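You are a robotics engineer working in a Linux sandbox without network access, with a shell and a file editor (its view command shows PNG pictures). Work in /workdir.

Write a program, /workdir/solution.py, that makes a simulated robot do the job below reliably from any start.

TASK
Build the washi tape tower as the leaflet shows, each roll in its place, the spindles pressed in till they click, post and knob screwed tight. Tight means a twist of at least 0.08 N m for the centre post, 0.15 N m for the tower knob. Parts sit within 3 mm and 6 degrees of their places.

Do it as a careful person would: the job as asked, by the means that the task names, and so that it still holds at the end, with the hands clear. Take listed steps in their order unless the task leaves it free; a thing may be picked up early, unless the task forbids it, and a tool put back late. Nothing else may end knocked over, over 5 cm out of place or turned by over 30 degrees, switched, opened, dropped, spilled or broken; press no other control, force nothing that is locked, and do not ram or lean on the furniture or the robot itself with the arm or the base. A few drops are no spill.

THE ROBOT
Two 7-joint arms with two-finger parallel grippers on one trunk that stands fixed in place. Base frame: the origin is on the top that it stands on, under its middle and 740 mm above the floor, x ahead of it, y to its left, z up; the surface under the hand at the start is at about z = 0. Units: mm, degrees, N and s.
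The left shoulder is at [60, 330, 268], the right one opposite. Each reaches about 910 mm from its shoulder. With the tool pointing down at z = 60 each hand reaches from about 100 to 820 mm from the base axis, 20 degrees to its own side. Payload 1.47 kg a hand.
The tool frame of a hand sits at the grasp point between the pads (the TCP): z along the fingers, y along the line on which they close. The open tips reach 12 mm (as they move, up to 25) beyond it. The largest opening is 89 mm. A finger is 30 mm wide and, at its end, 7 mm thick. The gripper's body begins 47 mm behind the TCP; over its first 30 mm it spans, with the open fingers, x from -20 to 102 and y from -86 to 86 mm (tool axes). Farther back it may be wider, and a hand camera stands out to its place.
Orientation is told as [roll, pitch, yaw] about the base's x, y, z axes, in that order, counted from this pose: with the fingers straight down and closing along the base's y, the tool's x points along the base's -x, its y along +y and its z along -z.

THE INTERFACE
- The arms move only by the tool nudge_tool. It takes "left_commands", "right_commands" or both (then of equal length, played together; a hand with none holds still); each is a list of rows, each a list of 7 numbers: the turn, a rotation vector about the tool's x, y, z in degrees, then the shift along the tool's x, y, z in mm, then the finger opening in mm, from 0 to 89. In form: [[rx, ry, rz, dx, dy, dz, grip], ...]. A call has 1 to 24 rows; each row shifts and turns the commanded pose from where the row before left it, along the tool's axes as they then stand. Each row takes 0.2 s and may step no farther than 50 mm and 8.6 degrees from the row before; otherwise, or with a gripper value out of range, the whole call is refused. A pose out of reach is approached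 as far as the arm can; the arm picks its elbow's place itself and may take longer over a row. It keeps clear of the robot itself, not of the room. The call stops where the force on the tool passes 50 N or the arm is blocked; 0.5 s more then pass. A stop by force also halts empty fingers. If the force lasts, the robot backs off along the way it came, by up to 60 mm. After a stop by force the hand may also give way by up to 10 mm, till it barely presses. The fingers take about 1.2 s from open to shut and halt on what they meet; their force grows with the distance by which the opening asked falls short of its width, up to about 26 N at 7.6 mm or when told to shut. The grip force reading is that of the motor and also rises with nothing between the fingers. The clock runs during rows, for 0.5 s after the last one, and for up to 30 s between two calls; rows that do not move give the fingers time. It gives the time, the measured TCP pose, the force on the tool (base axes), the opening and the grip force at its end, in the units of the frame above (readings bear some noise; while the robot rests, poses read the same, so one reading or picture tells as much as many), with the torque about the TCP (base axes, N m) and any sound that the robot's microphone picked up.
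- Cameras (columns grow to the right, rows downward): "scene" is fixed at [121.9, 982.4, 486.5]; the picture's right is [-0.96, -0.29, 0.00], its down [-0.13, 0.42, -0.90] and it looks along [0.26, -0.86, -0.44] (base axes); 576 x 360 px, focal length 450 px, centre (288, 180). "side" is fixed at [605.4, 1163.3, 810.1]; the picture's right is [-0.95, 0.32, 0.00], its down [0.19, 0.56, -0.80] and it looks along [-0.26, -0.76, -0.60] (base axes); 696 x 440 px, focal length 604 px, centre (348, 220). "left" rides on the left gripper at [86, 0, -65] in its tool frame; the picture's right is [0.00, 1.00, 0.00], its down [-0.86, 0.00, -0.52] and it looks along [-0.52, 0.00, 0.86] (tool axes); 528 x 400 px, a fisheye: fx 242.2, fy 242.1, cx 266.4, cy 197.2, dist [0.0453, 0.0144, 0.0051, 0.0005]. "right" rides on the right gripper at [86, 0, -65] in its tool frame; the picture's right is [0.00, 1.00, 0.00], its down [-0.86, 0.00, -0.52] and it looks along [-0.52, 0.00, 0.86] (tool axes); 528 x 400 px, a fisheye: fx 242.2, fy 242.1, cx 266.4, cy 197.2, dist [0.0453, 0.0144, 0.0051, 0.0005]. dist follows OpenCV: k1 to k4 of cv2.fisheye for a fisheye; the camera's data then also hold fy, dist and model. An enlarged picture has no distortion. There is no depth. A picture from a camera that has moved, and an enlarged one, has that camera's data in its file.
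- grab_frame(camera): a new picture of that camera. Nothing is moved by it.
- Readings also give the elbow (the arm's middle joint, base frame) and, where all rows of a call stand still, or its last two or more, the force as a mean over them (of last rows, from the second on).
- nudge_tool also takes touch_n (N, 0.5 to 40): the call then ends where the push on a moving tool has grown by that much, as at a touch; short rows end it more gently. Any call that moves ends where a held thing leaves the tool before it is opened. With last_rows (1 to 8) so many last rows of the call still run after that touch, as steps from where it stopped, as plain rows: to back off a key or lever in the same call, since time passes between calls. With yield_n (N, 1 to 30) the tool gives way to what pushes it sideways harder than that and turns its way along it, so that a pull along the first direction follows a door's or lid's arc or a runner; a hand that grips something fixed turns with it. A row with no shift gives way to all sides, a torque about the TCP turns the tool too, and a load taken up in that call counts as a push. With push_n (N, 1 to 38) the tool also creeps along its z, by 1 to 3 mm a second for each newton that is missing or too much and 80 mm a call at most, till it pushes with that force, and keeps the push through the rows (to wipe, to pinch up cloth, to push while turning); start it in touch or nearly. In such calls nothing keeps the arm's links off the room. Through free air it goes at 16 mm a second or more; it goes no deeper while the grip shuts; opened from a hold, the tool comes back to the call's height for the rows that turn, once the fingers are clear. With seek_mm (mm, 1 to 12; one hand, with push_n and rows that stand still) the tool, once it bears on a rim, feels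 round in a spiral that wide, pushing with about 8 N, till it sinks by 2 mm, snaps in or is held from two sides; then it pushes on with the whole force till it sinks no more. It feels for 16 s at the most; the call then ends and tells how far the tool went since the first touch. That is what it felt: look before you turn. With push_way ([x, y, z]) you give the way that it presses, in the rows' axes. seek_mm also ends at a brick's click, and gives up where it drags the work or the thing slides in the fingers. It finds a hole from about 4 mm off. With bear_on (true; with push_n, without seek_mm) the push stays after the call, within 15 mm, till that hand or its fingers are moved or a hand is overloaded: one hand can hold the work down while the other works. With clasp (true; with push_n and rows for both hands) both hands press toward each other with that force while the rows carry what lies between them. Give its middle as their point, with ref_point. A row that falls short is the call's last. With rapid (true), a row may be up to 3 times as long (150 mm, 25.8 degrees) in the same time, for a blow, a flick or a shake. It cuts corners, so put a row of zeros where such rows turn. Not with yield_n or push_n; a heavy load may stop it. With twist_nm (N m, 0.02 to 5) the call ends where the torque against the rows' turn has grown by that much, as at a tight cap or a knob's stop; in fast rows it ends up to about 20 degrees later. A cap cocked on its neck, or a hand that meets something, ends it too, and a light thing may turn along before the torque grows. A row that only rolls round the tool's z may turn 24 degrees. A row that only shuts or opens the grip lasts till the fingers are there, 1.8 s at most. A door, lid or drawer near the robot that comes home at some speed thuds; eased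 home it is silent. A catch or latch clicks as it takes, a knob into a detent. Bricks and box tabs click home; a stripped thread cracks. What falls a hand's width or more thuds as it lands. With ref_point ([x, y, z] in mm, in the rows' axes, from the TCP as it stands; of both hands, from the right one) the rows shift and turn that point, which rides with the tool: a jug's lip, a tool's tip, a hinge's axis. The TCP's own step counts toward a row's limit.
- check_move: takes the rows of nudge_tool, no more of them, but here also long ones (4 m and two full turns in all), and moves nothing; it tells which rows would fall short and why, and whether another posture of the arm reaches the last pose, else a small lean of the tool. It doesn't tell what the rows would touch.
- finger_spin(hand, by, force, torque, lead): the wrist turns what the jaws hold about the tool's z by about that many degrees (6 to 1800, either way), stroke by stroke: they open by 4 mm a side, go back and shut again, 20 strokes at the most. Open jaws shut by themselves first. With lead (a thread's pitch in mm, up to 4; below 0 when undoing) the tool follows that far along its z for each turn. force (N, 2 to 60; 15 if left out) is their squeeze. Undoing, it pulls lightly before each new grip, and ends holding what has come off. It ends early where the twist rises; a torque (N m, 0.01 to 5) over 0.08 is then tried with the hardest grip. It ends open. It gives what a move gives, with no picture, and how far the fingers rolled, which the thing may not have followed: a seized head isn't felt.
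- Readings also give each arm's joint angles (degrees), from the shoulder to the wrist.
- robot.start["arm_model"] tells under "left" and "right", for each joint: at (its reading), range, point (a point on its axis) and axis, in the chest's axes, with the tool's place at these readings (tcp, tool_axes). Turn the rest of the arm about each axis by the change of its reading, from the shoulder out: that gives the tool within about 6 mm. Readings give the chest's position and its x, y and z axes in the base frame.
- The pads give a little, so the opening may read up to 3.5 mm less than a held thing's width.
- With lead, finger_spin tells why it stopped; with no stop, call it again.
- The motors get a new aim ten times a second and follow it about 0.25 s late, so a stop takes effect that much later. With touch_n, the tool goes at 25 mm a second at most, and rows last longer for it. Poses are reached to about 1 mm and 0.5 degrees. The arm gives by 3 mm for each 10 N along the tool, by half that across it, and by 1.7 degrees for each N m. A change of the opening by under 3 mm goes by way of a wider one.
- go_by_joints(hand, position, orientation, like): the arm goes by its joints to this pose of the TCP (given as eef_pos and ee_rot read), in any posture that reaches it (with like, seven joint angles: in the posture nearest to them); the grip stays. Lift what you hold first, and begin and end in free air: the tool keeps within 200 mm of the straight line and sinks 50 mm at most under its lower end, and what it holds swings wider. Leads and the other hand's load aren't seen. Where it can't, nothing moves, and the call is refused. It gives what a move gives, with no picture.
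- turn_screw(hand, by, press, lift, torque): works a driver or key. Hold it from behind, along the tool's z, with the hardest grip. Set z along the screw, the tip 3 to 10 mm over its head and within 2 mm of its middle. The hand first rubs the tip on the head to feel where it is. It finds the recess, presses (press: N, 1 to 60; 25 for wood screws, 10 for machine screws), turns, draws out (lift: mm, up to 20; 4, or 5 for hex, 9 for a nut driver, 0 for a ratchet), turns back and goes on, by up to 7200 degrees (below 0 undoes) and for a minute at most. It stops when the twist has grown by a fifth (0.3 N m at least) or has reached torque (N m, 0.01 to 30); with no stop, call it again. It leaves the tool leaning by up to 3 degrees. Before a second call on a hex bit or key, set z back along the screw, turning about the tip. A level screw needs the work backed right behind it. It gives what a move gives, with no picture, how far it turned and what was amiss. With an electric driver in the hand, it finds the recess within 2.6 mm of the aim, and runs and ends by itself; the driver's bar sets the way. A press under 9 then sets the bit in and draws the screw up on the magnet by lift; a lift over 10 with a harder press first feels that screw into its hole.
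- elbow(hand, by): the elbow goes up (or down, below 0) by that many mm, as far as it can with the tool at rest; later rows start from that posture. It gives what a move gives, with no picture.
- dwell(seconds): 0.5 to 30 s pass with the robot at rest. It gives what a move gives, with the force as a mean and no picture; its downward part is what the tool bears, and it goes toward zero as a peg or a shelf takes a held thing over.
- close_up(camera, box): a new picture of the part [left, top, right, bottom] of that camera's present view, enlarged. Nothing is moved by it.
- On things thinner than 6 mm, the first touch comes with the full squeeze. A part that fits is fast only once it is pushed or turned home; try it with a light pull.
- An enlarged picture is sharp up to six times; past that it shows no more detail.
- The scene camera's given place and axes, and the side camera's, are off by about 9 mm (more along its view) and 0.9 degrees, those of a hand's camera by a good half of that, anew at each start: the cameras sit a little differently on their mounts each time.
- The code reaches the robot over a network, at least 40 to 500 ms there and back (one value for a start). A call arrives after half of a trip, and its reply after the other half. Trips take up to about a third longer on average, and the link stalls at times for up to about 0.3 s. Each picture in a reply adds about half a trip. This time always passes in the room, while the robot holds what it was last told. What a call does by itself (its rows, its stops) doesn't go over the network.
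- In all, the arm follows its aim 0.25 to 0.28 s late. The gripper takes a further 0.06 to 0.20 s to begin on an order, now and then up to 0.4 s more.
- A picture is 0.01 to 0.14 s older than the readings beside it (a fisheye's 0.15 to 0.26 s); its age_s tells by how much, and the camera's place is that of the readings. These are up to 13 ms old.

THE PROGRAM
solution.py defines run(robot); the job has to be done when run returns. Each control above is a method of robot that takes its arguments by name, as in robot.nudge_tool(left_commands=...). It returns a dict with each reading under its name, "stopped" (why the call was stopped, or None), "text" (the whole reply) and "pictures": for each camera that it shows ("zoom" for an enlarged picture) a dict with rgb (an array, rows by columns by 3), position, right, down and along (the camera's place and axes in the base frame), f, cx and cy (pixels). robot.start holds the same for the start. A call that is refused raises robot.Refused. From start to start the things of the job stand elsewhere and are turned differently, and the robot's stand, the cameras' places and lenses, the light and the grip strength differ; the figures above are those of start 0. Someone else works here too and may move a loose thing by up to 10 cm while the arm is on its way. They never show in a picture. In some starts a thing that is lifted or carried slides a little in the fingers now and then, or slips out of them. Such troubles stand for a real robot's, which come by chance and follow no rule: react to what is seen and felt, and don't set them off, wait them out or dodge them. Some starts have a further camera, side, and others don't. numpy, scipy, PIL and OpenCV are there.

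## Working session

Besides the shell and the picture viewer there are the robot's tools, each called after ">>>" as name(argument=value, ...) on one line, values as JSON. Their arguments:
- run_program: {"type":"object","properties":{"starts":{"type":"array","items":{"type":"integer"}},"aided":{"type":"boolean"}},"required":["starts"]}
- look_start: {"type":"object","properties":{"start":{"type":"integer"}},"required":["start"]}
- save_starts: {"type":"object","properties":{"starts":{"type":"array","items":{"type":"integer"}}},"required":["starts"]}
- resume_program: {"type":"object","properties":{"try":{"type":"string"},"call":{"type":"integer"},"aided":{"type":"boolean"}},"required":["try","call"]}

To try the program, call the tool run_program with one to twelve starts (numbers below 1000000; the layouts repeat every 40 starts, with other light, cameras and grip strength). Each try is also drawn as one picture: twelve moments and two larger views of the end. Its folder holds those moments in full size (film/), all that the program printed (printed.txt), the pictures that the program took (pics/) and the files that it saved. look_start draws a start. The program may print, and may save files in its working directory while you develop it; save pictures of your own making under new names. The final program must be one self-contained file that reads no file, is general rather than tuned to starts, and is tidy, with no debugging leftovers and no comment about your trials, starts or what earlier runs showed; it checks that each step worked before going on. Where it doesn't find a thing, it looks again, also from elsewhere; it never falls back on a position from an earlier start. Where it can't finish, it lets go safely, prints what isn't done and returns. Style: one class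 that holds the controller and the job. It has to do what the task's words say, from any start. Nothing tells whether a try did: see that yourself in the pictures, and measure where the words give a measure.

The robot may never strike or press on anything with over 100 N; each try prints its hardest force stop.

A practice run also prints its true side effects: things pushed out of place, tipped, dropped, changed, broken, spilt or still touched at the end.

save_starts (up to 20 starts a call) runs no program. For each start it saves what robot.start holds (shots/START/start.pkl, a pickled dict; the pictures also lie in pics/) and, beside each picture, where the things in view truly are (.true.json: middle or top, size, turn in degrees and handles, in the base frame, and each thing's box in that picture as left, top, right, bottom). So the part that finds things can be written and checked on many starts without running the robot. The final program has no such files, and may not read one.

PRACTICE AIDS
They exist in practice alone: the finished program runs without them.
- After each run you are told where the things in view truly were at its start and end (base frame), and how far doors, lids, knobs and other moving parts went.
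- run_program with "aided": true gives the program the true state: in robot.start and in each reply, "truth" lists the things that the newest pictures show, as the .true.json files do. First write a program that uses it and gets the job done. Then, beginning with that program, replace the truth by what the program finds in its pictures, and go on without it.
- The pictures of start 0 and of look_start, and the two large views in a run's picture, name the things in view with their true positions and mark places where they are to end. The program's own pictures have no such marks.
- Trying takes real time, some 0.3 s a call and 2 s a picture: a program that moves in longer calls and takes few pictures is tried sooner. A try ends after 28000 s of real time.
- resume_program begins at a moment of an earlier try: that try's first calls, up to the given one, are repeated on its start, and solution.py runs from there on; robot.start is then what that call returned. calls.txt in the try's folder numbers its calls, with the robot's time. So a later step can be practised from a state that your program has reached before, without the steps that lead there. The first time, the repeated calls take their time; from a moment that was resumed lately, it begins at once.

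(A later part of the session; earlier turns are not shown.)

```bash
cd /workdir; for s in 2 4 13 15; do echo "=== $s"; awk 'f||/DROP/{f=1;print}' runs/025_start$s/log.txt | grep -E "DROP|truth|fallen|found|plan |TROUBLE|DONE|FAILED|put down|HEARD|pick|SLID|seated|contact" | cut -c1-190; done
```

```text
=== 2
159 DROP centre post [421.10 377.80 190.70] 4 9
161 TROUBLE centre post let go for practice [421.10 377.50 190.60] 0.000 0
172     truth centre post [531.00 350.00 8.00] -17.000 90
185   found red roll [298.51 383.80 0.00] [0.00 0.00 1.00] 1.257 [-0.39 0.50 0.14] 1.434
185   fallen? centre post 1.169 [531.60 349.83 7.85] [0.30 0.95 0.00] [0.71 0.92 0.00 90.00 0.00]
185   fallen? centre post 1.167 [531.60 349.84 7.85] [0.30 0.95 0.00] [0.71 0.92 0.00 90.00 0.00]
185   fallen? centre post 1.078 [530.88 348.91 7.85] [-0.29 -0.96 -0.00] [0.63 0.90 0.00 90.00 0.00]
185   fallen? centre post 1.075 [530.74 348.89 7.85] [-0.28 -0.96 -0.00] [0.62 0.90 0.00 90.00 0.00]
185 TROUBLE centre post no hand gets at it [403.10 400.20 250.20] 89.000 0
244   fallen? centre post 1.178 [531.28 349.67 7.85] [0.31 0.95 0.00] [0.72 0.92 0.00 90.00 0.00]
244   fallen? centre post 1.177 [531.30 349.62 7.85] [0.32 0.95 0.00] [0.72 0.92 0.00 90.00 0.00]
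244   fallen? centre post 1.068 [532.54 348.18 7.85] [-0.39 -0.92 -0.00] [0.65 0.84 0.00 90.00 0.00]
244   fallen? centre post 1.067 [532.65 348.26 7.85] [-0.38 -0.92 -0.00] [0.65 0.84 0.00 90.00 0.00]
244 TROUBLE centre post no hand gets at it [505.30 335.00 249.00] 89.000 0
300   fallen? centre post 1.183 [531.30 349.42 7.85] [0.31 0.95 0.00] [0.72 0.94 0.00 90.00 0.00]
300   fallen? centre post 1.178 [531.28 349.28 7.85] [0.31 0.95 -0.00] [0.71 0.93 0.00 90.00 0.00]
300   fallen? centre post 1.084 [532.47 347.70 7.85] [-0.38 -0.92 0.00] [0.64 0.88 0.00 90.00 0.00]
300   fallen? centre post 1.076 [532.53 347.53 7.85] [-0.39 -0.92 -0.00] [0.64 0.87 0.00 90.00 0.00]
300 TROUBLE centre post no hand gets at it [503.60 336.10 249.00] 89.000 0
358   fallen? centre post 1.186 [531.18 349.50 7.85] [0.31 0.95 -0.00] [0.72 0.93 0.00 90.00 0.00]
358   fallen? centre post 1.186 [531.09 349.59 7.85] [0.31 0.95 0.00] [0.72 0.93 0.00 90.00 0.00]
358   fallen? centre post 1.078 [532.47 347.71 7.85] [-0.39 -0.92 0.00] [0.64 0.87 0.00 90.00 0.00]
358   fallen? centre post 1.067 [532.44 347.69 7.85] [-0.38 -0.92 -0.00] [0.64 0.86 0.00 90.00 0.00]
358 TROUBLE centre post no hand gets at it [504.00 334.60 249.90] 89.000 0
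358 FAILED centre post the step with the centre post keeps failing
397 plan spindle in the brown ring left lean 0.000 heading -15.000 21.968
404 pick spindle in the brown ring [313.69 257.47 -0.05] [0.30 0.28 -0.05] q 0.517
409 TROUBLE spindle in the brown ring the fingers met something on their way down [313.10 258.40 79.00] 46.100 0
432   found knob [421.16 171.70 0.00] [0.00 0.00 1.00] 1.286 [-0.62 0.08 0.02] 0.233
432   found red roll [298.38 383.51 0.00] [0.00 0.00 1.00] 1.270 [-0.41 0.49 0.16] 1.374
432   found plate [196.28 234.58 0.00] [0.00 0.00 1.00] 1.173 [-0.33 0.02 -0.13] 0.417
432   found spindle in the brown ring [313.49 257.52 0.00] [0.00 0.00 1.00] 0.964 [-0.54 0.13 0.22] 0.498
432   fallen? spindle in the brown ring 0.946 [313.45 257.54 41.00] [0.00 0.00 1.00] [0.59 0.71 0.00 0.00 0.00]
432   fallen? spindle in the brown ring 0.896 [313.46 257.51 41.23] [-0.00 0.00 1.00] [0.59 0.71 0.00 8.00 0.00]
432   fallen? spindle in the brown ring 0.726 [313.44 258.15 56.00] [0.00 0.00 1.00] [0.42 0.60 0.00 0.00 15.00]
432   fallen? spindle in the brown ring 0.716 [445.39 -91.96 13.00] [-0.42 0.91 0.00] [0.64 0.15 0.00 90.00 0.00]
432 plan spindle in the brown ring left lean 0.000 heading -15.000 21.970
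470 pick spindle in the brown ring [313.62 257.58 -0.50] [0.17 0.04 -0.00] q 0.525
484 HEARD nudge_tool thud
484 DROP spindle in the brown ring [440.50 364.30 200.50] 6 12
486 TROUBLE spindle in the brown ring let go for practice [440.40 363.90 200.40] 0.200 0
498     truth maple washi roll [291.00 391.00 8.00] 5.000 0
509   found red roll [291.36 390.28 0.00] [0.00 0.00 1.00] 1.215 [-0.40 0.50 0.15] 1.437
509   fallen? centre post 1.182 [531.62 349.88 7.85] [0.30 0.95 0.00] [0.71 0.93 0.00 90.00 0.00]
509   fallen? centre post 1.096 [530.64 348.61 7.85] [-0.29 -0.96 -0.00] [0.63 0.93 0.00 90.00 0.00]
509   fallen? centre post 1.007 [529.70 333.27 22.85] [0.13 0.99 0.00] [0.55 0.91 0.00 90.00 15.00]
509   fallen? centre post 0.968 [530.00 332.34 13.18] [0.33 0.94 -0.11] [0.56 0.92 0.00 102.00 0.00]
509   fallen? spindle in the brown ring 0.873 [307.66 350.49 13.00] [0.65 0.76 0.00] [0.57 0.60 0.00 90.00 0.00]
509   fallen? spindle in the brown ring 0.864 [307.75 350.42 13.00] [0.65 0.76 -0.00] [0.57 0.60 0.00 90.00 0.00]
509   fallen? spindle in the brown ring 0.859 [302.59 344.11 13.00] [-0.64 -0.77 -0.00] [0.58 0.56 0.00 90.00 0.00]
509   fallen? spindle in the brown ring 0.856 [302.62 344.18 13.00] [-0.64 -0.77 0.00] [0.57 0.56 0.00 90.00 0.00]
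509 plan spindle in the brown ring left lean 0.000 heading 49.687 1.376
550 pick spindle in the brown ring [282.37 318.18 13.01] [1.56 -0.66 0.01] q 0.313
586 put down spindle in the brown ring [0.50 0.52 0.95] [-0.16 -0.99 0.01]
590 plan spindle in the brown ring left lean -45.000 heading 81.294 17.933
602 pick spindle in the brown ring [485.99 138.36 13.01] [-0.78 -3.18 0.01] q 0.354
629 put down spindle in the brown ring [-2.56 -1.01 10.73] [0.00 0.00 1.00]
633 plan spindle in the brown ring left lean 0.000 heading -30.000 21.905
638 pick spindle in the brown ring [317.18 198.57 0.02] [-0.26 -0.42 0.02] q 0.278
638 TROUBLE spindle in the brown ring it is not where it was seen [317.50 198.80 124.40] 46.300 0
660   found knob [421.15 171.71 0.00] [0.00 0.00 1.00] 1.290 [-0.61 0.08 0.01] 0.304
660   found plate [196.10 234.82 0.00] [0.00 0.00 1.00] 1.151 [-0.31 0.00 -0.15] 0.650
660   fallen? spindle in the brown ring 0.793 [335.97 189.30 13.00] [-0.89 0.45 0.00] [0.37 0.84 0.00 90.00 0.00]
660   fallen? spindle in the brown ring 0.782 [317.65 198.91 41.00] [0.00 0.00 1.00] [0.39 0.78 0.00 0.00 0.00]
660   fallen? spindle in the brown ring 0.769 [317.21 198.47 51.09] [-0.01 -0.00 1.00] [0.46 0.72 0.00 8.00 0.00]
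660   fallen? spindle in the brown ring 0.769 [317.24 198.65 56.00] [0.00 0.00 1.00] [0.42 0.70 0.00 0.00 15.00]
690 plan spindle in the brown ring left lean 0.000 heading -26.629 10.997
702 pick spindle in the brown ring [368.64 167.38 13.00] [-4.43 -3.31 0.00] q 0.079
702 TROUBLE spindle in the brown ring it is not where it was seen [320.40 197.80 84.30] 46.300 0
727   found knob [421.23 171.57 0.00] [0.00 0.00 1.00] 1.290 [-0.61 0.06 0.04] 0.549
727   fallen? spindle in the brown ring 0.963 [391.16 -180.05 13.00] [1.00 0.01 0.00] [0.76 0.40 0.00 90.00 0.00]
727   fallen? spindle in the brown ring 0.960 [420.01 -167.72 28.00] [1.00 -0.05 0.00] [0.70 0.53 0.00 90.00 15.00]
727   fallen? spindle in the brown ring 0.957 [426.52 -181.19 13.00] [1.00 -0.03 0.00] [0.70 0.51 0.00 90.00 0.00]
727   fallen? spindle in the brown ring 0.956 [407.27 -166.52 28.00] [-1.00 0.06 -0.00] [0.71 0.49 0.00 90.00 15.00]
727 plan spindle in the brown ring left lean 0.000 heading 0.469 20.238
764 pick spindle in the brown ring [348.54 -188.61 13.01] [-1.12 -8.22 0.01] q 0.275
764 TROUBLE spindle in the brown ring it is not where it was seen [408.50 -180.00 83.80] 45.300 0
764 FAILED spindle in the brown ring the step with the spindle in the brown ring keeps failing
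773 plan brown roll left lean 0.000 heading 60.000 21.787
778 pick brown roll [252.74 779.00 -0.06] [0.08 -0.05 -0.06] q 0.524
795 HEARD nudge_tool thud
795 DROP brown roll [508.20 161.00 163.90] 21 27
796 TROUBLE brown roll let go for practice [508.40 161.30 163.90] 0.200 0
808     truth maple washi roll [514.00 226.00 15.00] 45.000 0
819   found knob [420.65 171.75 0.00] [0.00 0.00 1.00] 1.255 [-0.54 0.09 0.08] 0.687
819   found brown roll [514.35 225.17 0.00] [0.00 0.00 1.00] 1.079 [-0.52 0.11 0.05] 0.619
819   fallen? centre post 1.213 [531.25 349.76 7.85] [0.31 0.95 -0.00] [0.76 0.90 0.00 90.00 0.00]
819   fallen? centre post 1.149 [531.11 349.50 7.82] [0.31 0.95 -0.05] [0.75 0.90 0.00 78.00 0.00]
819   fallen? centre post 1.108 [531.20 347.56 7.85] [-0.38 -0.93 0.00] [0.67 0.87 0.00 90.00 0.00]
819   fallen? centre post 1.038 [525.64 333.33 6.76] [-0.30 -0.95 0.00] [0.63 0.92 0.00 102.00 0.00]
819   fallen? brown roll 1.070 [514.39 225.14 15.00] [0.00 0.00 1.00] [0.63 0.92 0.61 0.00 0.00]
819   fallen? brown roll 0.937 [512.56 223.71 21.00] [-0.77 -0.63 0.00] [0.58 0.85 2.32 90.00 0.00]
819   fallen? brown roll 0.925 [515.75 220.93 30.00] [0.00 0.00 1.00] [0.53 0.83 0.66 0.00 15.00]
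819   fallen? brown roll 0.869 [519.90 219.56 36.00] [0.97 0.25 0.00] [0.52 0.77 1.32 90.00 15.00]
819 plan brown roll left lean 0.000 heading -165.000 9.425
862 pick brown roll [514.11 225.04 0.06] [-0.28 -0.09 0.06] q 0.509
883     truth maple washi roll [320.00 100.00 56.00] 165.000 0
898 put down brown roll [-1.40 -0.48 -0.09] [-0.00 0.01 1.00]
902 DONE brown roll
902 plan knob left lean 0.000 heading -45.000 21.330
908     truth maple washi roll [319.00 99.00 15.00] 165.000 0
908 pick knob [421.07 171.80 -0.02] [0.42 0.05 -0.02] q 0.516
923 HEARD nudge_tool thud
923 DROP knob [433.00 334.20 167.00] 5 17
925 TROUBLE knob let go for practice [433.00 334.10 167.00] 0.000 0
947   found knob [375.87 169.08 0.00] [0.00 0.00 1.00] 0.916 [-0.61 0.04 0.03] 0.771
947   fallen? centre post 1.187 [531.39 349.67 7.85] [0.30 0.95 0.00] [0.72 0.93 0.00 90.00 0.00]
947   fallen? centre post 1.093 [530.67 348.54 7.85] [-0.30 -0.95 -0.00] [0.64 0.92 0.00 90.00 0.00]
947   fallen? centre post 0.986 [523.59 340.96 22.85] [0.30 0.95 0.00] [0.57 0.84 0.00 90.00 15.00]
947   fallen? centre post 0.962 [530.85 335.70 12.40] [0.34 0.93 -0.16] [0.57 0.89 0.00 102.00 0.00]
947   fallen? knob 1.170 [371.09 164.83 13.65] [0.85 0.53 0.00] [0.71 0.93 0.00 90.00 0.00]
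947   fallen? knob 1.131 [370.90 164.35 12.53] [0.85 0.53 -0.01] [0.72 0.93 0.00 78.00 0.00]
947   fallen? knob 1.088 [374.35 168.15 14.55] [0.00 0.00 1.00] [0.67 0.84 0.00 0.00 0.00]
947   fallen? knob 1.035 [377.64 167.00 12.36] [-0.98 -0.10 0.15] [0.63 0.91 0.00 102.00 0.00]
982 plan knob left lean -45.000 heading -148.147 5.816
995 pick knob [358.44 157.10 13.65] [-0.28 -0.04 0.00] q 0.392
1005 TROUBLE knob the hand finds no room to set it down [390.00 178.80 49.50] 27.900 0
1008 TROUBLE knob the hand finds no room to set it down [390.30 178.00 160.20] 27.900 0
1010 TROUBLE knob the hand finds no room to set it down [389.60 178.70 212.40] 27.900 0
1013 TROUBLE knob the hand finds no room to set it down [391.30 178.90 262.40] 27.900 0
1013 FAILED knob the step with the knob keeps failing
1017 HEARD nudge_tool thud
1022 plan cream roll left lean 0.000 heading 135.000 17.743
1028     truth maple washi roll [318.00 99.00 15.00] 166.000 0
1028 pick cream roll [174.30 534.85 0.07] [-0.91 0.30 0.07] q 0.435
1044 HEARD nudge_tool thud
1044 DROP cream roll [328.60 490.50 155.10] 8 25
1046 TROUBLE cream roll let go for practice [328.80 491.00 156.10] 0.000 0
1061     truth fern washi roll [305.00 511.00 8.00] 139.000 0
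1072   found cream roll [304.84 510.17 0.00] [0.00 0.00 1.00] 1.359 [0.21 -0.12 -0.18] 0.202
1072   found teal roll [415.76 598.60 0.00] [0.00 0.00 1.00] 1.336 [-0.21 -0.51 -0.43] 0.750
1072   found red roll [291.46 390.59 0.00] [0.00 0.00 1.00] 1.286 [-0.38 0.45 0.12] 0.549
1072   found spindle in the red ring [227.62 499.28 0.00] [0.00 0.00 1.00] 1.060 [-0.62 0.12 0.24] 0.693
1072   fallen? cream roll 1.134 [304.85 510.14 7.50] [0.00 0.00 1.00] [0.69 0.91 0.21 0.00 0.00]
1072   fallen? cream roll 0.815 [305.24 510.03 22.50] [0.00 0.00 1.00] [0.54 0.71 2.67 0.00 15.00]
1072   fallen? cream roll 0.802 [310.06 512.22 21.00] [0.46 0.89 0.00] [0.50 0.74 2.37 90.00 0.00]
1072   fallen? cream roll 0.753 [276.28 204.87 22.50] [0.00 0.00 1.00] [0.66 0.49 5.07 0.00 15.00]
1072 plan cream roll left lean 0.000 heading 30.000 21.801
1109 pick cream roll [304.33 510.33 0.03] [-0.52 0.19 0.03] q 0.359
1127     truth fern washi roll [482.00 99.00 48.00] 73.000 1
1132 put down cream roll [1.14 0.24 1.60] [-0.00 -0.00 1.00]
1137 DONE cream roll
=== 4
156 DROP centre post [407.60 86.80 114.60] 7 9
158 TROUBLE centre post let go for practice [407.60 86.60 114.80] 5.000 0
182 TROUBLE centre post it is not down on its seat [409.80 116.10 249.00] 88.300 0
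375     truth tape tower base [405.00 86.00 13.00] -90.000 0
375     truth centre post [405.00 86.00 57.00] -39.000 0
375 DONE centre post
375 plan spindle in the brown ring left lean 15.000 heading -0.000 21.913
384 pick spindle in the brown ring [259.50 317.27 -0.07] [-0.00 0.18 -0.07] q 0.560
400 DROP spindle in the brown ring [442.20 118.80 202.40] 9 14
402 TROUBLE spindle in the brown ring let go for practice [442.90 118.50 202.60] 0.000 0
416     truth tape spindle [445.00 116.00 28.00] 179.000 90
429   found yellow roll [343.17 220.36 0.00] [0.00 0.00 1.00] 1.327 [-0.02 -0.03 0.41] 1.117
429   found red roll [419.41 256.51 0.00] [0.00 0.00 1.00] 1.299 [-0.43 0.47 0.12] 0.851
429   fallen? spindle in the brown ring 0.810 [446.62 116.06 28.00] [-0.23 -0.97 0.00] [0.53 0.56 0.00 90.00 15.00]
429   fallen? spindle in the brown ring 0.810 [446.62 116.06 28.00] [-0.23 -0.97 0.00] [0.53 0.56 0.00 90.00 15.00]
429   fallen? spindle in the brown ring 0.755 [448.23 110.77 28.00] [0.42 0.91 -0.00] [0.46 0.60 0.00 90.00 15.00]
429   fallen? spindle in the brown ring 0.755 [448.23 110.77 28.00] [0.42 0.91 -0.00] [0.46 0.60 0.00 90.00 15.00]
429 plan spindle in the brown ring left lean 0.000 heading -103.119 19.590
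473 pick spindle in the brown ring [450.29 155.74 28.00] [-5.75 -0.73 0.00] q 0.173
473 TROUBLE spindle in the brown ring it is not where it was seen [451.80 136.10 99.10] 45.700 0
494   found yellow roll [343.15 220.29 0.00] [0.00 0.00 1.00] 1.291 [-0.03 -0.03 0.44] 1.522
494   found red roll [419.34 256.58 0.00] [0.00 0.00 1.00] 1.269 [-0.41 0.47 0.14] 1.015
494   fallen? spindle in the brown ring 0.800 [446.76 116.18 28.00] [-0.23 -0.97 0.00] [0.50 0.59 0.00 90.00 15.00]
494   fallen? spindle in the brown ring 0.800 [446.76 116.18 28.00] [-0.23 -0.97 0.00] [0.50 0.59 0.00 90.00 15.00]
494   fallen? spindle in the brown ring 0.790 [612.17 392.40 13.00] [0.99 -0.11 -0.00] [0.52 0.55 0.00 90.00 0.00]
494   fallen? spindle in the brown ring 0.782 [660.43 397.02 25.00] [0.93 0.34 -0.16] [0.56 0.54 0.00 78.00 0.00]
494 plan spindle in the brown ring left lean 0.000 heading -103.192 19.587
539 pick spindle in the brown ring [451.81 155.28 28.00] [-4.42 -1.31 0.00] q 0.166
539 TROUBLE spindle in the brown ring it is not where it was seen [451.50 135.50 99.60] 45.500 0
560   found yellow roll [343.15 220.07 0.00] [0.00 0.00 1.00] 1.309 [-0.02 -0.03 0.43] 1.373
560   found red roll [419.28 256.29 0.00] [0.00 0.00 1.00] 1.273 [-0.42 0.48 0.14] 1.064
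560   fallen? spindle in the brown ring 0.846 [613.67 400.09 13.00] [1.00 0.04 -0.00] [0.53 0.63 0.00 90.00 0.00]
560   fallen? spindle in the brown ring 0.788 [461.26 122.40 13.00] [0.51 -0.86 -0.00] [0.47 0.63 0.00 90.00 0.00]
560   fallen? spindle in the brown ring 0.780 [450.36 115.50 28.00] [-0.36 -0.93 0.00] [0.49 0.57 0.00 90.00 15.00]
560   fallen? spindle in the brown ring 0.780 [450.36 115.50 28.00] [-0.36 -0.93 0.00] [0.49 0.57 0.00 90.00 15.00]
< truncated lines 181-357 >
...b right lean 0.000 heading -0.000 21.921
1061 pick knob [412.96 -343.78 -0.00] [-0.23 1.72 -0.00] q 0.581
1074 HEARD nudge_tool thud
1074 DROP knob [217.40 -20.40 164.00] 12 16
1076 TROUBLE knob let go for practice [217.70 -21.30 163.90] 0.000 0
1098   found pink roll [216.60 108.95 0.00] [0.00 0.00 1.00] 1.349 [0.10 0.16 -0.23] 0.553
1098   found yellow roll [142.71 97.96 0.00] [0.00 0.00 1.00] 1.300 [-0.04 -0.02 0.43] 1.438
1098   found orange roll [303.48 68.51 0.00] [0.00 0.00 1.00] 1.270 [-0.13 0.26 0.38] 1.226
1098   found purple roll [118.93 -5.40 0.00] [0.00 0.00 1.00] 1.219 [-0.23 0.08 -0.57] 1.042
1098   found knob [256.09 37.05 0.00] [0.00 0.00 1.00] 1.024 [-0.57 0.03 -0.05] 1.496
1098   fallen? spindle in the green ring 0.923 [171.20 -106.31 13.00] [-0.37 -0.93 -0.00] [0.57 0.71 0.00 90.00 0.00]
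1098   fallen? spindle in the green ring 0.895 [163.19 -129.97 13.00] [-0.32 -0.95 0.00] [0.48 0.84 0.00 90.00 0.00]
1098   fallen? spindle in the green ring 0.880 [163.35 -124.84 28.00] [-0.42 -0.91 0.00] [0.48 0.81 0.00 90.00 15.00]
1098   fallen? spindle in the green ring 0.862 [160.02 -125.71 19.65] [-0.50 -0.84 -0.18] [0.51 0.80 0.00 102.00 0.00]
1098   fallen? knob 1.086 [256.11 36.88 14.55] [0.00 0.00 1.00] [0.67 0.82 0.00 0.00 0.00]
1098   fallen? knob 1.039 [165.60 -144.67 28.65] [-0.54 -0.84 0.00] [0.60 0.87 0.00 90.00 15.00]
1098   fallen? knob 1.021 [257.12 36.72 13.65] [-0.12 0.99 0.00] [0.58 0.88 0.00 90.00 0.00]
1098   fallen? knob 1.014 [157.60 -145.00 29.55] [0.00 0.00 1.00] [0.61 0.81 0.00 0.00 15.00]
1133 plan knob left lean 0.000 heading 30.000 19.233
1142 pick knob [256.54 37.10 0.01] [0.42 0.21 0.01] q 0.295
1168 put down knob [0.06 -0.44 0.91] [-0.00 0.00 1.00]
1172 DONE knob
=== 15
140 DROP centre post [405.80 -99.00 190.60] 2 10
142 TROUBLE centre post let go for practice [405.80 -99.10 190.50] 0.000 0
152     truth tape tower base [386.00 16.00 13.00] -90.000 0
152     truth centre post [402.00 -82.00 14.00] -150.000 81
163   found orange roll [322.71 -113.09 0.00] [0.00 0.00 1.00] 1.291 [-0.12 0.23 0.38] 0.755
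163   found spindle in the red ring [491.10 -222.27 0.00] [0.00 0.00 1.00] 1.097 [-0.36 0.08 0.17] 0.871
163   fallen? centre post 1.183 [404.03 -99.22 7.85] [0.12 -0.99 -0.00] [0.71 0.94 0.00 90.00 0.00]
163   fallen? centre post 1.174 [402.68 -81.92 11.33] [-0.09 0.99 0.10] [0.75 0.94 0.00 102.00 0.00]
163   fallen? centre post 1.171 [404.22 -99.00 9.50] [0.08 -0.99 -0.15] [0.75 0.94 0.00 78.00 0.00]
163   fallen? centre post 1.136 [405.10 -95.88 7.85] [-0.02 1.00 0.00] [0.67 0.94 0.00 90.00 0.00]
199 TROUBLE centre post no hand gets at it [265.90 575.50 330.40] 88.600 0
229   found orange roll [323.07 -113.06 0.00] [0.00 0.00 1.00] 1.267 [-0.13 0.24 0.39] 1.068
229   fallen? centre post 1.181 [404.57 -99.92 7.85] [0.12 -0.99 -0.00] [0.71 0.94 0.00 90.00 0.00]
229   fallen? centre post 1.181 [404.57 -99.92 7.85] [0.12 -0.99 -0.00] [0.71 0.94 0.00 90.00 0.00]
229   fallen? centre post 1.161 [404.73 -99.05 9.62] [0.10 -0.98 -0.15] [0.74 0.95 0.00 78.00 0.00]
229   fallen? centre post 1.161 [404.73 -99.05 9.62] [0.10 -0.98 -0.15] [0.74 0.95 0.00 78.00 0.00]
261 TROUBLE centre post no hand gets at it [265.60 575.70 330.50] 88.400 0
292   found orange roll [322.94 -113.07 0.00] [0.00 0.00 1.00] 1.276 [-0.12 0.24 0.40] 1.088
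292   fallen? centre post 1.188 [404.16 -99.61 7.85] [0.12 -0.99 -0.00] [0.72 0.95 0.00 90.00 0.00]
292   fallen? centre post 1.170 [404.51 -99.60 10.30] [0.10 -0.99 -0.13] [0.75 0.94 0.00 78.00 0.00]
292   fallen? centre post 1.167 [402.86 -82.52 12.63] [-0.10 0.99 0.13] [0.74 0.95 0.00 102.00 0.00]
292   fallen? centre post 1.167 [402.87 -82.60 12.60] [-0.09 0.99 0.13] [0.74 0.95 0.00 78.00 0.00]
328 TROUBLE centre post no hand gets at it [264.80 575.20 330.10] 88.200 0
361   found orange roll [322.89 -113.23 0.00] [0.00 0.00 1.00] 1.274 [-0.13 0.24 0.40] 1.107
361   fallen? centre post 1.187 [404.10 -99.92 7.85] [0.13 -0.99 -0.00] [0.71 0.94 0.00 90.00 0.00]
361   fallen? centre post 1.166 [402.79 -82.52 12.33] [-0.10 0.99 0.13] [0.74 0.95 0.00 78.00 0.00]
361   fallen? centre post 1.164 [402.80 -82.41 12.40] [-0.10 0.99 0.14] [0.74 0.95 0.00 102.00 0.00]
361   fallen? centre post 1.095 [405.81 -100.21 7.85] [-0.02 1.00 0.00] [0.63 0.93 0.00 90.00 0.00]
396 TROUBLE centre post no hand gets at it [264.70 575.50 329.70] 88.200 0
396 FAILED centre post the step with the centre post keeps failing
396 plan spindle in the brown ring right lean 0.000 heading -0.000 21.780
441 pick spindle in the brown ring [305.87 -299.31 -0.08] [-0.21 0.53 -0.08] q 0.576
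457 DROP spindle in the brown ring [431.60 15.60 200.90] 13 16
458 TROUBLE spindle in the brown ring let go for practice [431.40 15.70 200.80] 0.100 0
469     truth tape spindle [509.00 -21.00 13.00] 136.000 90
480   found pink roll [455.04 144.91 0.00] [0.00 0.00 1.00] 1.323 [0.08 0.17 -0.22] 0.713
480   fallen? centre post 1.190 [403.14 -99.53 7.85] [0.11 -0.99 -0.00] [0.73 0.93 0.00 90.00 0.00]
480   fallen? centre post 1.109 [402.85 -98.01 7.85] [-0.13 0.99 0.00] [0.64 0.93 0.00 90.00 0.00]
480   fallen? centre post 1.060 [402.09 -83.56 11.76] [0.06 -0.99 -0.12] [0.64 0.94 0.00 102.00 0.00]
480   fallen? centre post 0.950 [409.31 -97.21 22.85] [0.19 -0.98 -0.00] [0.55 0.80 0.00 90.00 15.00]
480   fallen? spindle in the brown ring 0.899 [510.05 -21.84 13.00] [0.69 0.72 0.00] [0.57 0.66 0.00 90.00 0.00]
480   fallen? spindle in the brown ring 0.899 [510.05 -21.84 13.00] [0.69 0.72 0.00] [0.57 0.66 0.00 90.00 0.00]
480   fallen? spindle in the brown ring 0.854 [502.77 -28.85 13.00] [-0.72 -0.70 -0.00] [0.53 0.65 0.00 90.00 0.00]
480   fallen? spindle in the brown ring 0.854 [502.77 -28.85 13.00] [-0.72 -0.70 -0.00] [0.53 0.65 0.00 90.00 0.00]
516 plan spindle in the brown ring left lean -15.000 heading -133.693 10.111
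527 pick spindle in the brown ring [480.73 -50.82 13.00] [-0.65 1.03 -0.00] q 0.410
540     truth tape spindle [160.00 -80.00 54.00] 144.000 90
551 put down spindle in the brown ring [1.42 0.26 -0.04] [0.59 0.81 -0.00]
555 plan spindle in the brown ring left lean -45.000 heading -126.293 18.959
560     truth tape spindle [160.00 -79.00 13.00] 144.000 90
560 pick spindle in the brown ring [135.92 -113.05 12.98] [-0.93 0.13 -0.02] q 0.486
587 put down spindle in the brown ring [0.95 1.34 0.36] [0.00 0.00 1.00]
591 plan spindle in the brown ring left lean 0.000 heading -60.000 21.786
596     truth tape spindle [261.00 60.00 41.00] -77.000 0
596 pick spindle in the brown ring [260.94 59.97 -0.07] [-0.01 -1.37 -0.07] q 0.569
618 contact 0.000 0 [0.35 -0.41 7.91] 9.000
618     truth tape spindle [433.00 15.00 56.00] -61.000 1
630 HEARD nudge_tool snap
634 seated [-0.54 -0.07 0.13] 0
638     truth tape tower base [387.00 15.00 13.00] -90.000 0
638     truth tape spindle [433.00 15.00 48.00] -61.000 0
638 DONE spindle in the brown ring
638 plan brown roll left lean 0.000 heading -45.000 20.285
644 pick brown roll [308.71 371.43 -0.09] [-0.11 -0.55 -0.09] q 0.530
657 HEARD nudge_tool thud
657 DROP brown roll [441.20 81.40 165.40] 12 18
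659 TROUBLE brown roll let go for practice [441.20 81.30 165.20] 0.000 0
670     truth maple washi roll [405.00 133.00 21.00] 103.000 90
680   found pink roll [456.07 144.76 0.00] [0.00 0.00 1.00] 1.301 [0.15 0.19 -0.26] 1.256
680   fallen? centre post 1.191 [401.55 -83.67 7.85] [-0.15 0.99 0.00] [0.73 0.93 0.00 90.00 0.00]
680   fallen? centre post 1.159 [404.25 -100.85 7.85] [0.15 -0.99 -0.00] [0.73 0.86 0.00 90.00 0.00]
680   fallen? centre post 1.154 [403.05 -82.52 12.17] [-0.10 0.99 0.13] [0.74 0.93 0.00 102.00 0.00]
680   fallen? centre post 1.154 [403.02 -82.66 12.30] [-0.10 0.99 0.14] [0.74 0.93 0.00 78.00 0.00]
680   fallen? brown roll 1.083 [405.65 132.44 21.00] [0.97 0.24 0.00] [0.72 0.92 3.26 90.00 0.00]
680   fallen? brown roll 0.910 [403.94 132.54 15.00] [0.00 0.00 1.00] [0.59 0.88 3.92 0.00 0.00]
680   fallen? brown roll 0.879 [407.73 129.59 30.00] [0.00 0.00 1.00] [0.55 0.77 1.82 0.00 15.00]
680   fallen? brown roll 0.823 [410.96 130.14 36.00] [-0.92 -0.39 0.00] [0.53 0.74 2.63 90.00 15.00]
680 plan brown roll left lean -45.000 heading -166.101 9.498
723 pick brown roll [390.82 128.78 21.04] [-0.28 -0.06 0.04] q 0.678
731 TROUBLE brown roll the hand finds no room to set it down [427.80 137.80 52.90] 40.500 0
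734 TROUBLE brown roll the hand finds no room to set it down [424.90 138.90 159.50] 40.500 0
769 seated [1.07 0.16 1.23] 0
773     truth maple washi roll [434.00 15.00 30.00] -165.000 180
773 DONE brown roll
779 plan knob right lean 0.000 heading -0.000 21.894
784 pick knob [370.58 -311.25 -0.02] [-1.02 0.43 -0.02] q 0.570
796 HEARD nudge_tool thud
796 DROP knob [386.30 -209.30 166.20] 4 18
798 TROUBLE knob let go for practice [386.30 -209.50 166.10] 0.000 0
819   found orange roll [321.65 -112.95 0.00] [0.00 0.00 1.00] 1.319 [-0.13 0.24 0.37] 0.836
819   found spindle in the red ring [490.23 -221.45 0.00] [0.00 0.00 1.00] 1.057 [-0.46 0.09 0.19] 0.362
819   found spindle in the green ring [488.38 -283.84 0.00] [0.00 0.00 1.00] 1.036 [-0.39 0.07 0.19] 0.738
819   found knob [378.96 -208.73 0.00] [0.00 0.00 1.00] 0.937 [-0.61 0.06 -0.05] 1.104
819   fallen? centre post 1.221 [403.63 -97.46 7.85] [0.05 -1.00 -0.00] [0.75 0.94 0.00 90.00 0.00]
819   fallen? centre post 1.207 [403.65 -96.84 7.85] [-0.05 1.00 0.00] [0.74 0.94 0.00 90.00 0.00]
819   fallen? centre post 1.198 [403.23 -99.11 9.71] [0.09 -0.99 -0.14] [0.78 0.94 0.00 78.00 0.00]
819   fallen? centre post 1.077 [404.72 -87.55 22.85] [-0.13 0.99 -0.00] [0.68 0.80 0.00 90.00 15.00]
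819   fallen? knob 1.062 [378.94 -208.74 14.55] [0.00 0.00 1.00] [0.62 0.88 0.00 0.00 0.00]
819   fallen? knob 1.055 [382.48 -209.06 13.65] [-0.99 0.12 0.00] [0.59 0.93 0.00 90.00 0.00]
819   fallen? knob 1.008 [377.17 -208.47 13.65] [1.00 0.07 -0.00] [0.57 0.88 0.00 90.00 0.00]
819   fallen? knob 0.961 [378.97 -209.02 11.68] [0.98 0.15 0.12] [0.58 0.87 0.00 102.00 0.00]
854 plan knob left lean 25.000 heading -120.000 9.798
866 pick knob [381.07 -207.57 0.01] [2.13 1.17 0.01] q 0.260
866 TROUBLE knob it is not where it was seen [377.40 -212.80 94.80] 47.900 0
886   found orange roll [322.75 -113.24 0.00] [0.00 0.00 1.00] 1.309 [-0.12 0.23 0.38] 0.808
886   found spindle in the red ring [491.40 -221.63 0.00] [0.00 0.00 1.00] 1.055 [-0.48 0.07 0.19] 0.479
886   found spindle in the green ring [489.51 -284.08 0.00] [0.00 0.00 1.00] 0.967 [-0.40 0.08 0.20] 0.577
886   found knob [380.09 -208.38 0.00] [0.00 0.00 1.00] 0.950 [-0.68 0.09 0.01] 0.399
886   fallen? knob 1.069 [383.97 -207.57 13.65] [-0.94 -0.35 0.00] [0.60 0.95 0.00 90.00 0.00]
886   fallen? knob 1.056 [380.24 -208.04 14.55] [0.00 0.00 1.00] [0.62 0.87 0.00 0.00 0.00]
886   fallen? knob 1.031 [383.01 -208.17 13.53] [-0.88 -0.29 0.37] [0.61 0.94 0.00 78.00 0.00]
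886   fallen? knob 1.004 [377.93 -209.82 13.65] [0.95 0.32 -0.00] [0.57 0.86 0.00 90.00 0.00]
886 TROUBLE knob no hand gets at it [393.20 -182.00 249.50] 88.400 0
942   found orange roll [322.77 -113.27 0.00] [0.00 0.00 1.00] 1.308 [-0.13 0.24 0.39] 0.988
942   found spindle in the red ring [491.28 -221.52 0.00] [0.00 0.00 1.00] 1.069 [-0.53 0.11 0.21] 0.230
942   found knob [380.05 -208.92 0.00] [0.00 0.00 1.00] 0.914 [-0.61 0.04 -0.03] 1.188
942   found spindle in the green ring [489.38 -283.96 0.00] [0.00 0.00 1.00] 0.905 [-0.44 0.11 0.18] 0.493
942   fallen? centre post 1.178 [407.65 -97.36 7.85] [0.11 -0.99 -0.00] [0.72 0.91 0.00 90.00 0.00]
942   fallen? centre post 1.174 [404.16 -99.17 9.89] [0.08 -0.98 -0.15] [0.76 0.93 0.00 78.00 0.00]
942   fallen? centre post 1.155 [407.55 -95.35 7.85] [-0.10 0.99 0.00] [0.70 0.90 0.00 90.00 0.00]
942   fallen? centre post 1.077 [407.15 -87.74 10.19] [-0.11 0.99 -0.09] [0.69 0.88 0.00 102.00 0.00]
942   fallen? knob 1.066 [380.28 -208.91 14.55] [0.00 0.00 1.00] [0.63 0.87 0.00 0.00 0.00]
942   fallen? knob 1.021 [383.11 -210.20 13.65] [-0.94 0.33 0.00] [0.57 0.90 0.00 90.00 0.00]
942   fallen? knob 1.003 [377.68 -208.53 13.65] [0.94 -0.35 -0.00] [0.56 0.88 0.00 90.00 0.00]
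942   fallen? knob 0.929 [387.08 -205.45 28.65] [-0.96 0.28 0.00] [0.53 0.81 0.00 90.00 15.00]
942 plan knob left lean 25.000 heading -120.000 9.674
982 pick knob [381.25 -207.55 0.01] [0.98 1.37 0.01] q 0.264
982 TROUBLE knob it is not where it was seen [379.10 -211.20 94.60] 47.500 0
1000   found orange roll [322.88 -113.28 0.00] [0.00 0.00 1.00] 1.290 [-0.12 0.24 0.38] 0.977
1000   found spindle in the red ring [491.53 -221.61 0.00] [0.00 0.00 1.00] 1.059 [-0.50 0.08 0.20] 0.366
1000   found spindle in the green ring [489.44 -283.99 0.00] [0.00 0.00 1.00] 0.964 [-0.39 0.09 0.20] 0.565
1000   found knob [380.68 -208.63 0.00] [0.00 0.00 1.00] 0.930 [-0.69 0.04 0.01] 0.905
1000   fallen? knob 1.064 [380.71 -208.50 14.55] [0.00 0.00 1.00] [0.63 0.87 0.00 0.00 0.00]
1000   fallen? knob 1.044 [380.04 -207.54 13.65] [0.36 -0.93 0.00] [0.58 0.94 0.00 90.00 0.00]
1000   fallen? knob 0.933 [384.22 -208.51 13.65] [-0.27 0.96 -0.00] [0.58 0.70 0.00 90.00 0.00]
1000   fallen? knob 0.931 [386.57 -205.79 28.65] [-0.95 0.31 0.00] [0.54 0.79 0.00 90.00 15.00]
1000 plan knob left lean 25.000 heading -120.000 9.362
1041 pick knob [380.61 -208.41 0.01] [-0.10 0.09 0.01] q 0.262
1041 TROUBLE knob it is not where it was seen [378.40 -212.60 94.90] 47.200 0
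1041 FAILED knob the step with the knob keeps failing
1046 plan cream roll left lean 0.000 heading 15.000 21.662
1052 pick cream roll [472.33 360.51 -0.01] [0.16 -0.18 -0.01] q 0.474
1065 DROP cream roll [431.10 16.70 161.20] 12 15
1067 TROUBLE cream roll let go for practice [431.10 16.90 161.10] 0.000 0
1077     truth fern washi roll [463.00 76.00 8.00] 129.000 180
1088   found cream roll [463.72 76.07 0.00] [0.00 0.00 1.00] 1.376 [0.36 -0.13 -0.19] 0.845
1088   found pink roll [456.03 144.80 0.00] [0.00 0.00 1.00] 1.295 [0.06 0.19 -0.23] 0.999
1088   fallen? centre post 1.200 [403.89 -100.11 7.85] [0.15 -0.99 -0.00] [0.73 0.94 0.00 90.00 0.00]
1088   fallen? centre post 1.196 [401.41 -82.96 7.85] [-0.14 0.99 0.00] [0.72 0.94 0.00 90.00 0.00]
1088   fallen? centre post 1.181 [404.33 -98.73 9.99] [0.09 -0.98 -0.17] [0.76 0.94 0.00 78.00 0.00]
1088   fallen? centre post 1.169 [402.85 -82.78 12.07] [-0.09 0.99 0.15] [0.75 0.94 0.00 102.00 0.00]
1088   fallen? cream roll 1.158 [463.72 76.04 7.50] [0.00 0.00 1.00] [0.72 0.92 0.85 0.00 0.00]
1088   fallen? cream roll 0.874 [463.61 75.24 22.50] [0.00 0.00 1.00] [0.58 0.74 2.53 0.00 15.00]
1088   fallen? cream roll 0.801 [471.13 70.33 21.00] [0.94 0.34 0.00] [0.54 0.69 2.71 90.00 0.00]
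1088   fallen? cream roll 0.767 [459.53 70.05 36.00] [-1.00 -0.10 0.00] [0.56 0.60 2.91 90.00 15.00]
1088 plan cream roll left lean 0.000 heading 45.000 6.033
1122 pick cream roll [463.80 75.61 0.05] [0.08 -0.43 0.05] q 0.484
1157 seated [0.03 -0.50 0.05] 0
1160     truth fern washi roll [433.00 14.00 53.00] 38.000 180
1160 DONE cream roll
```

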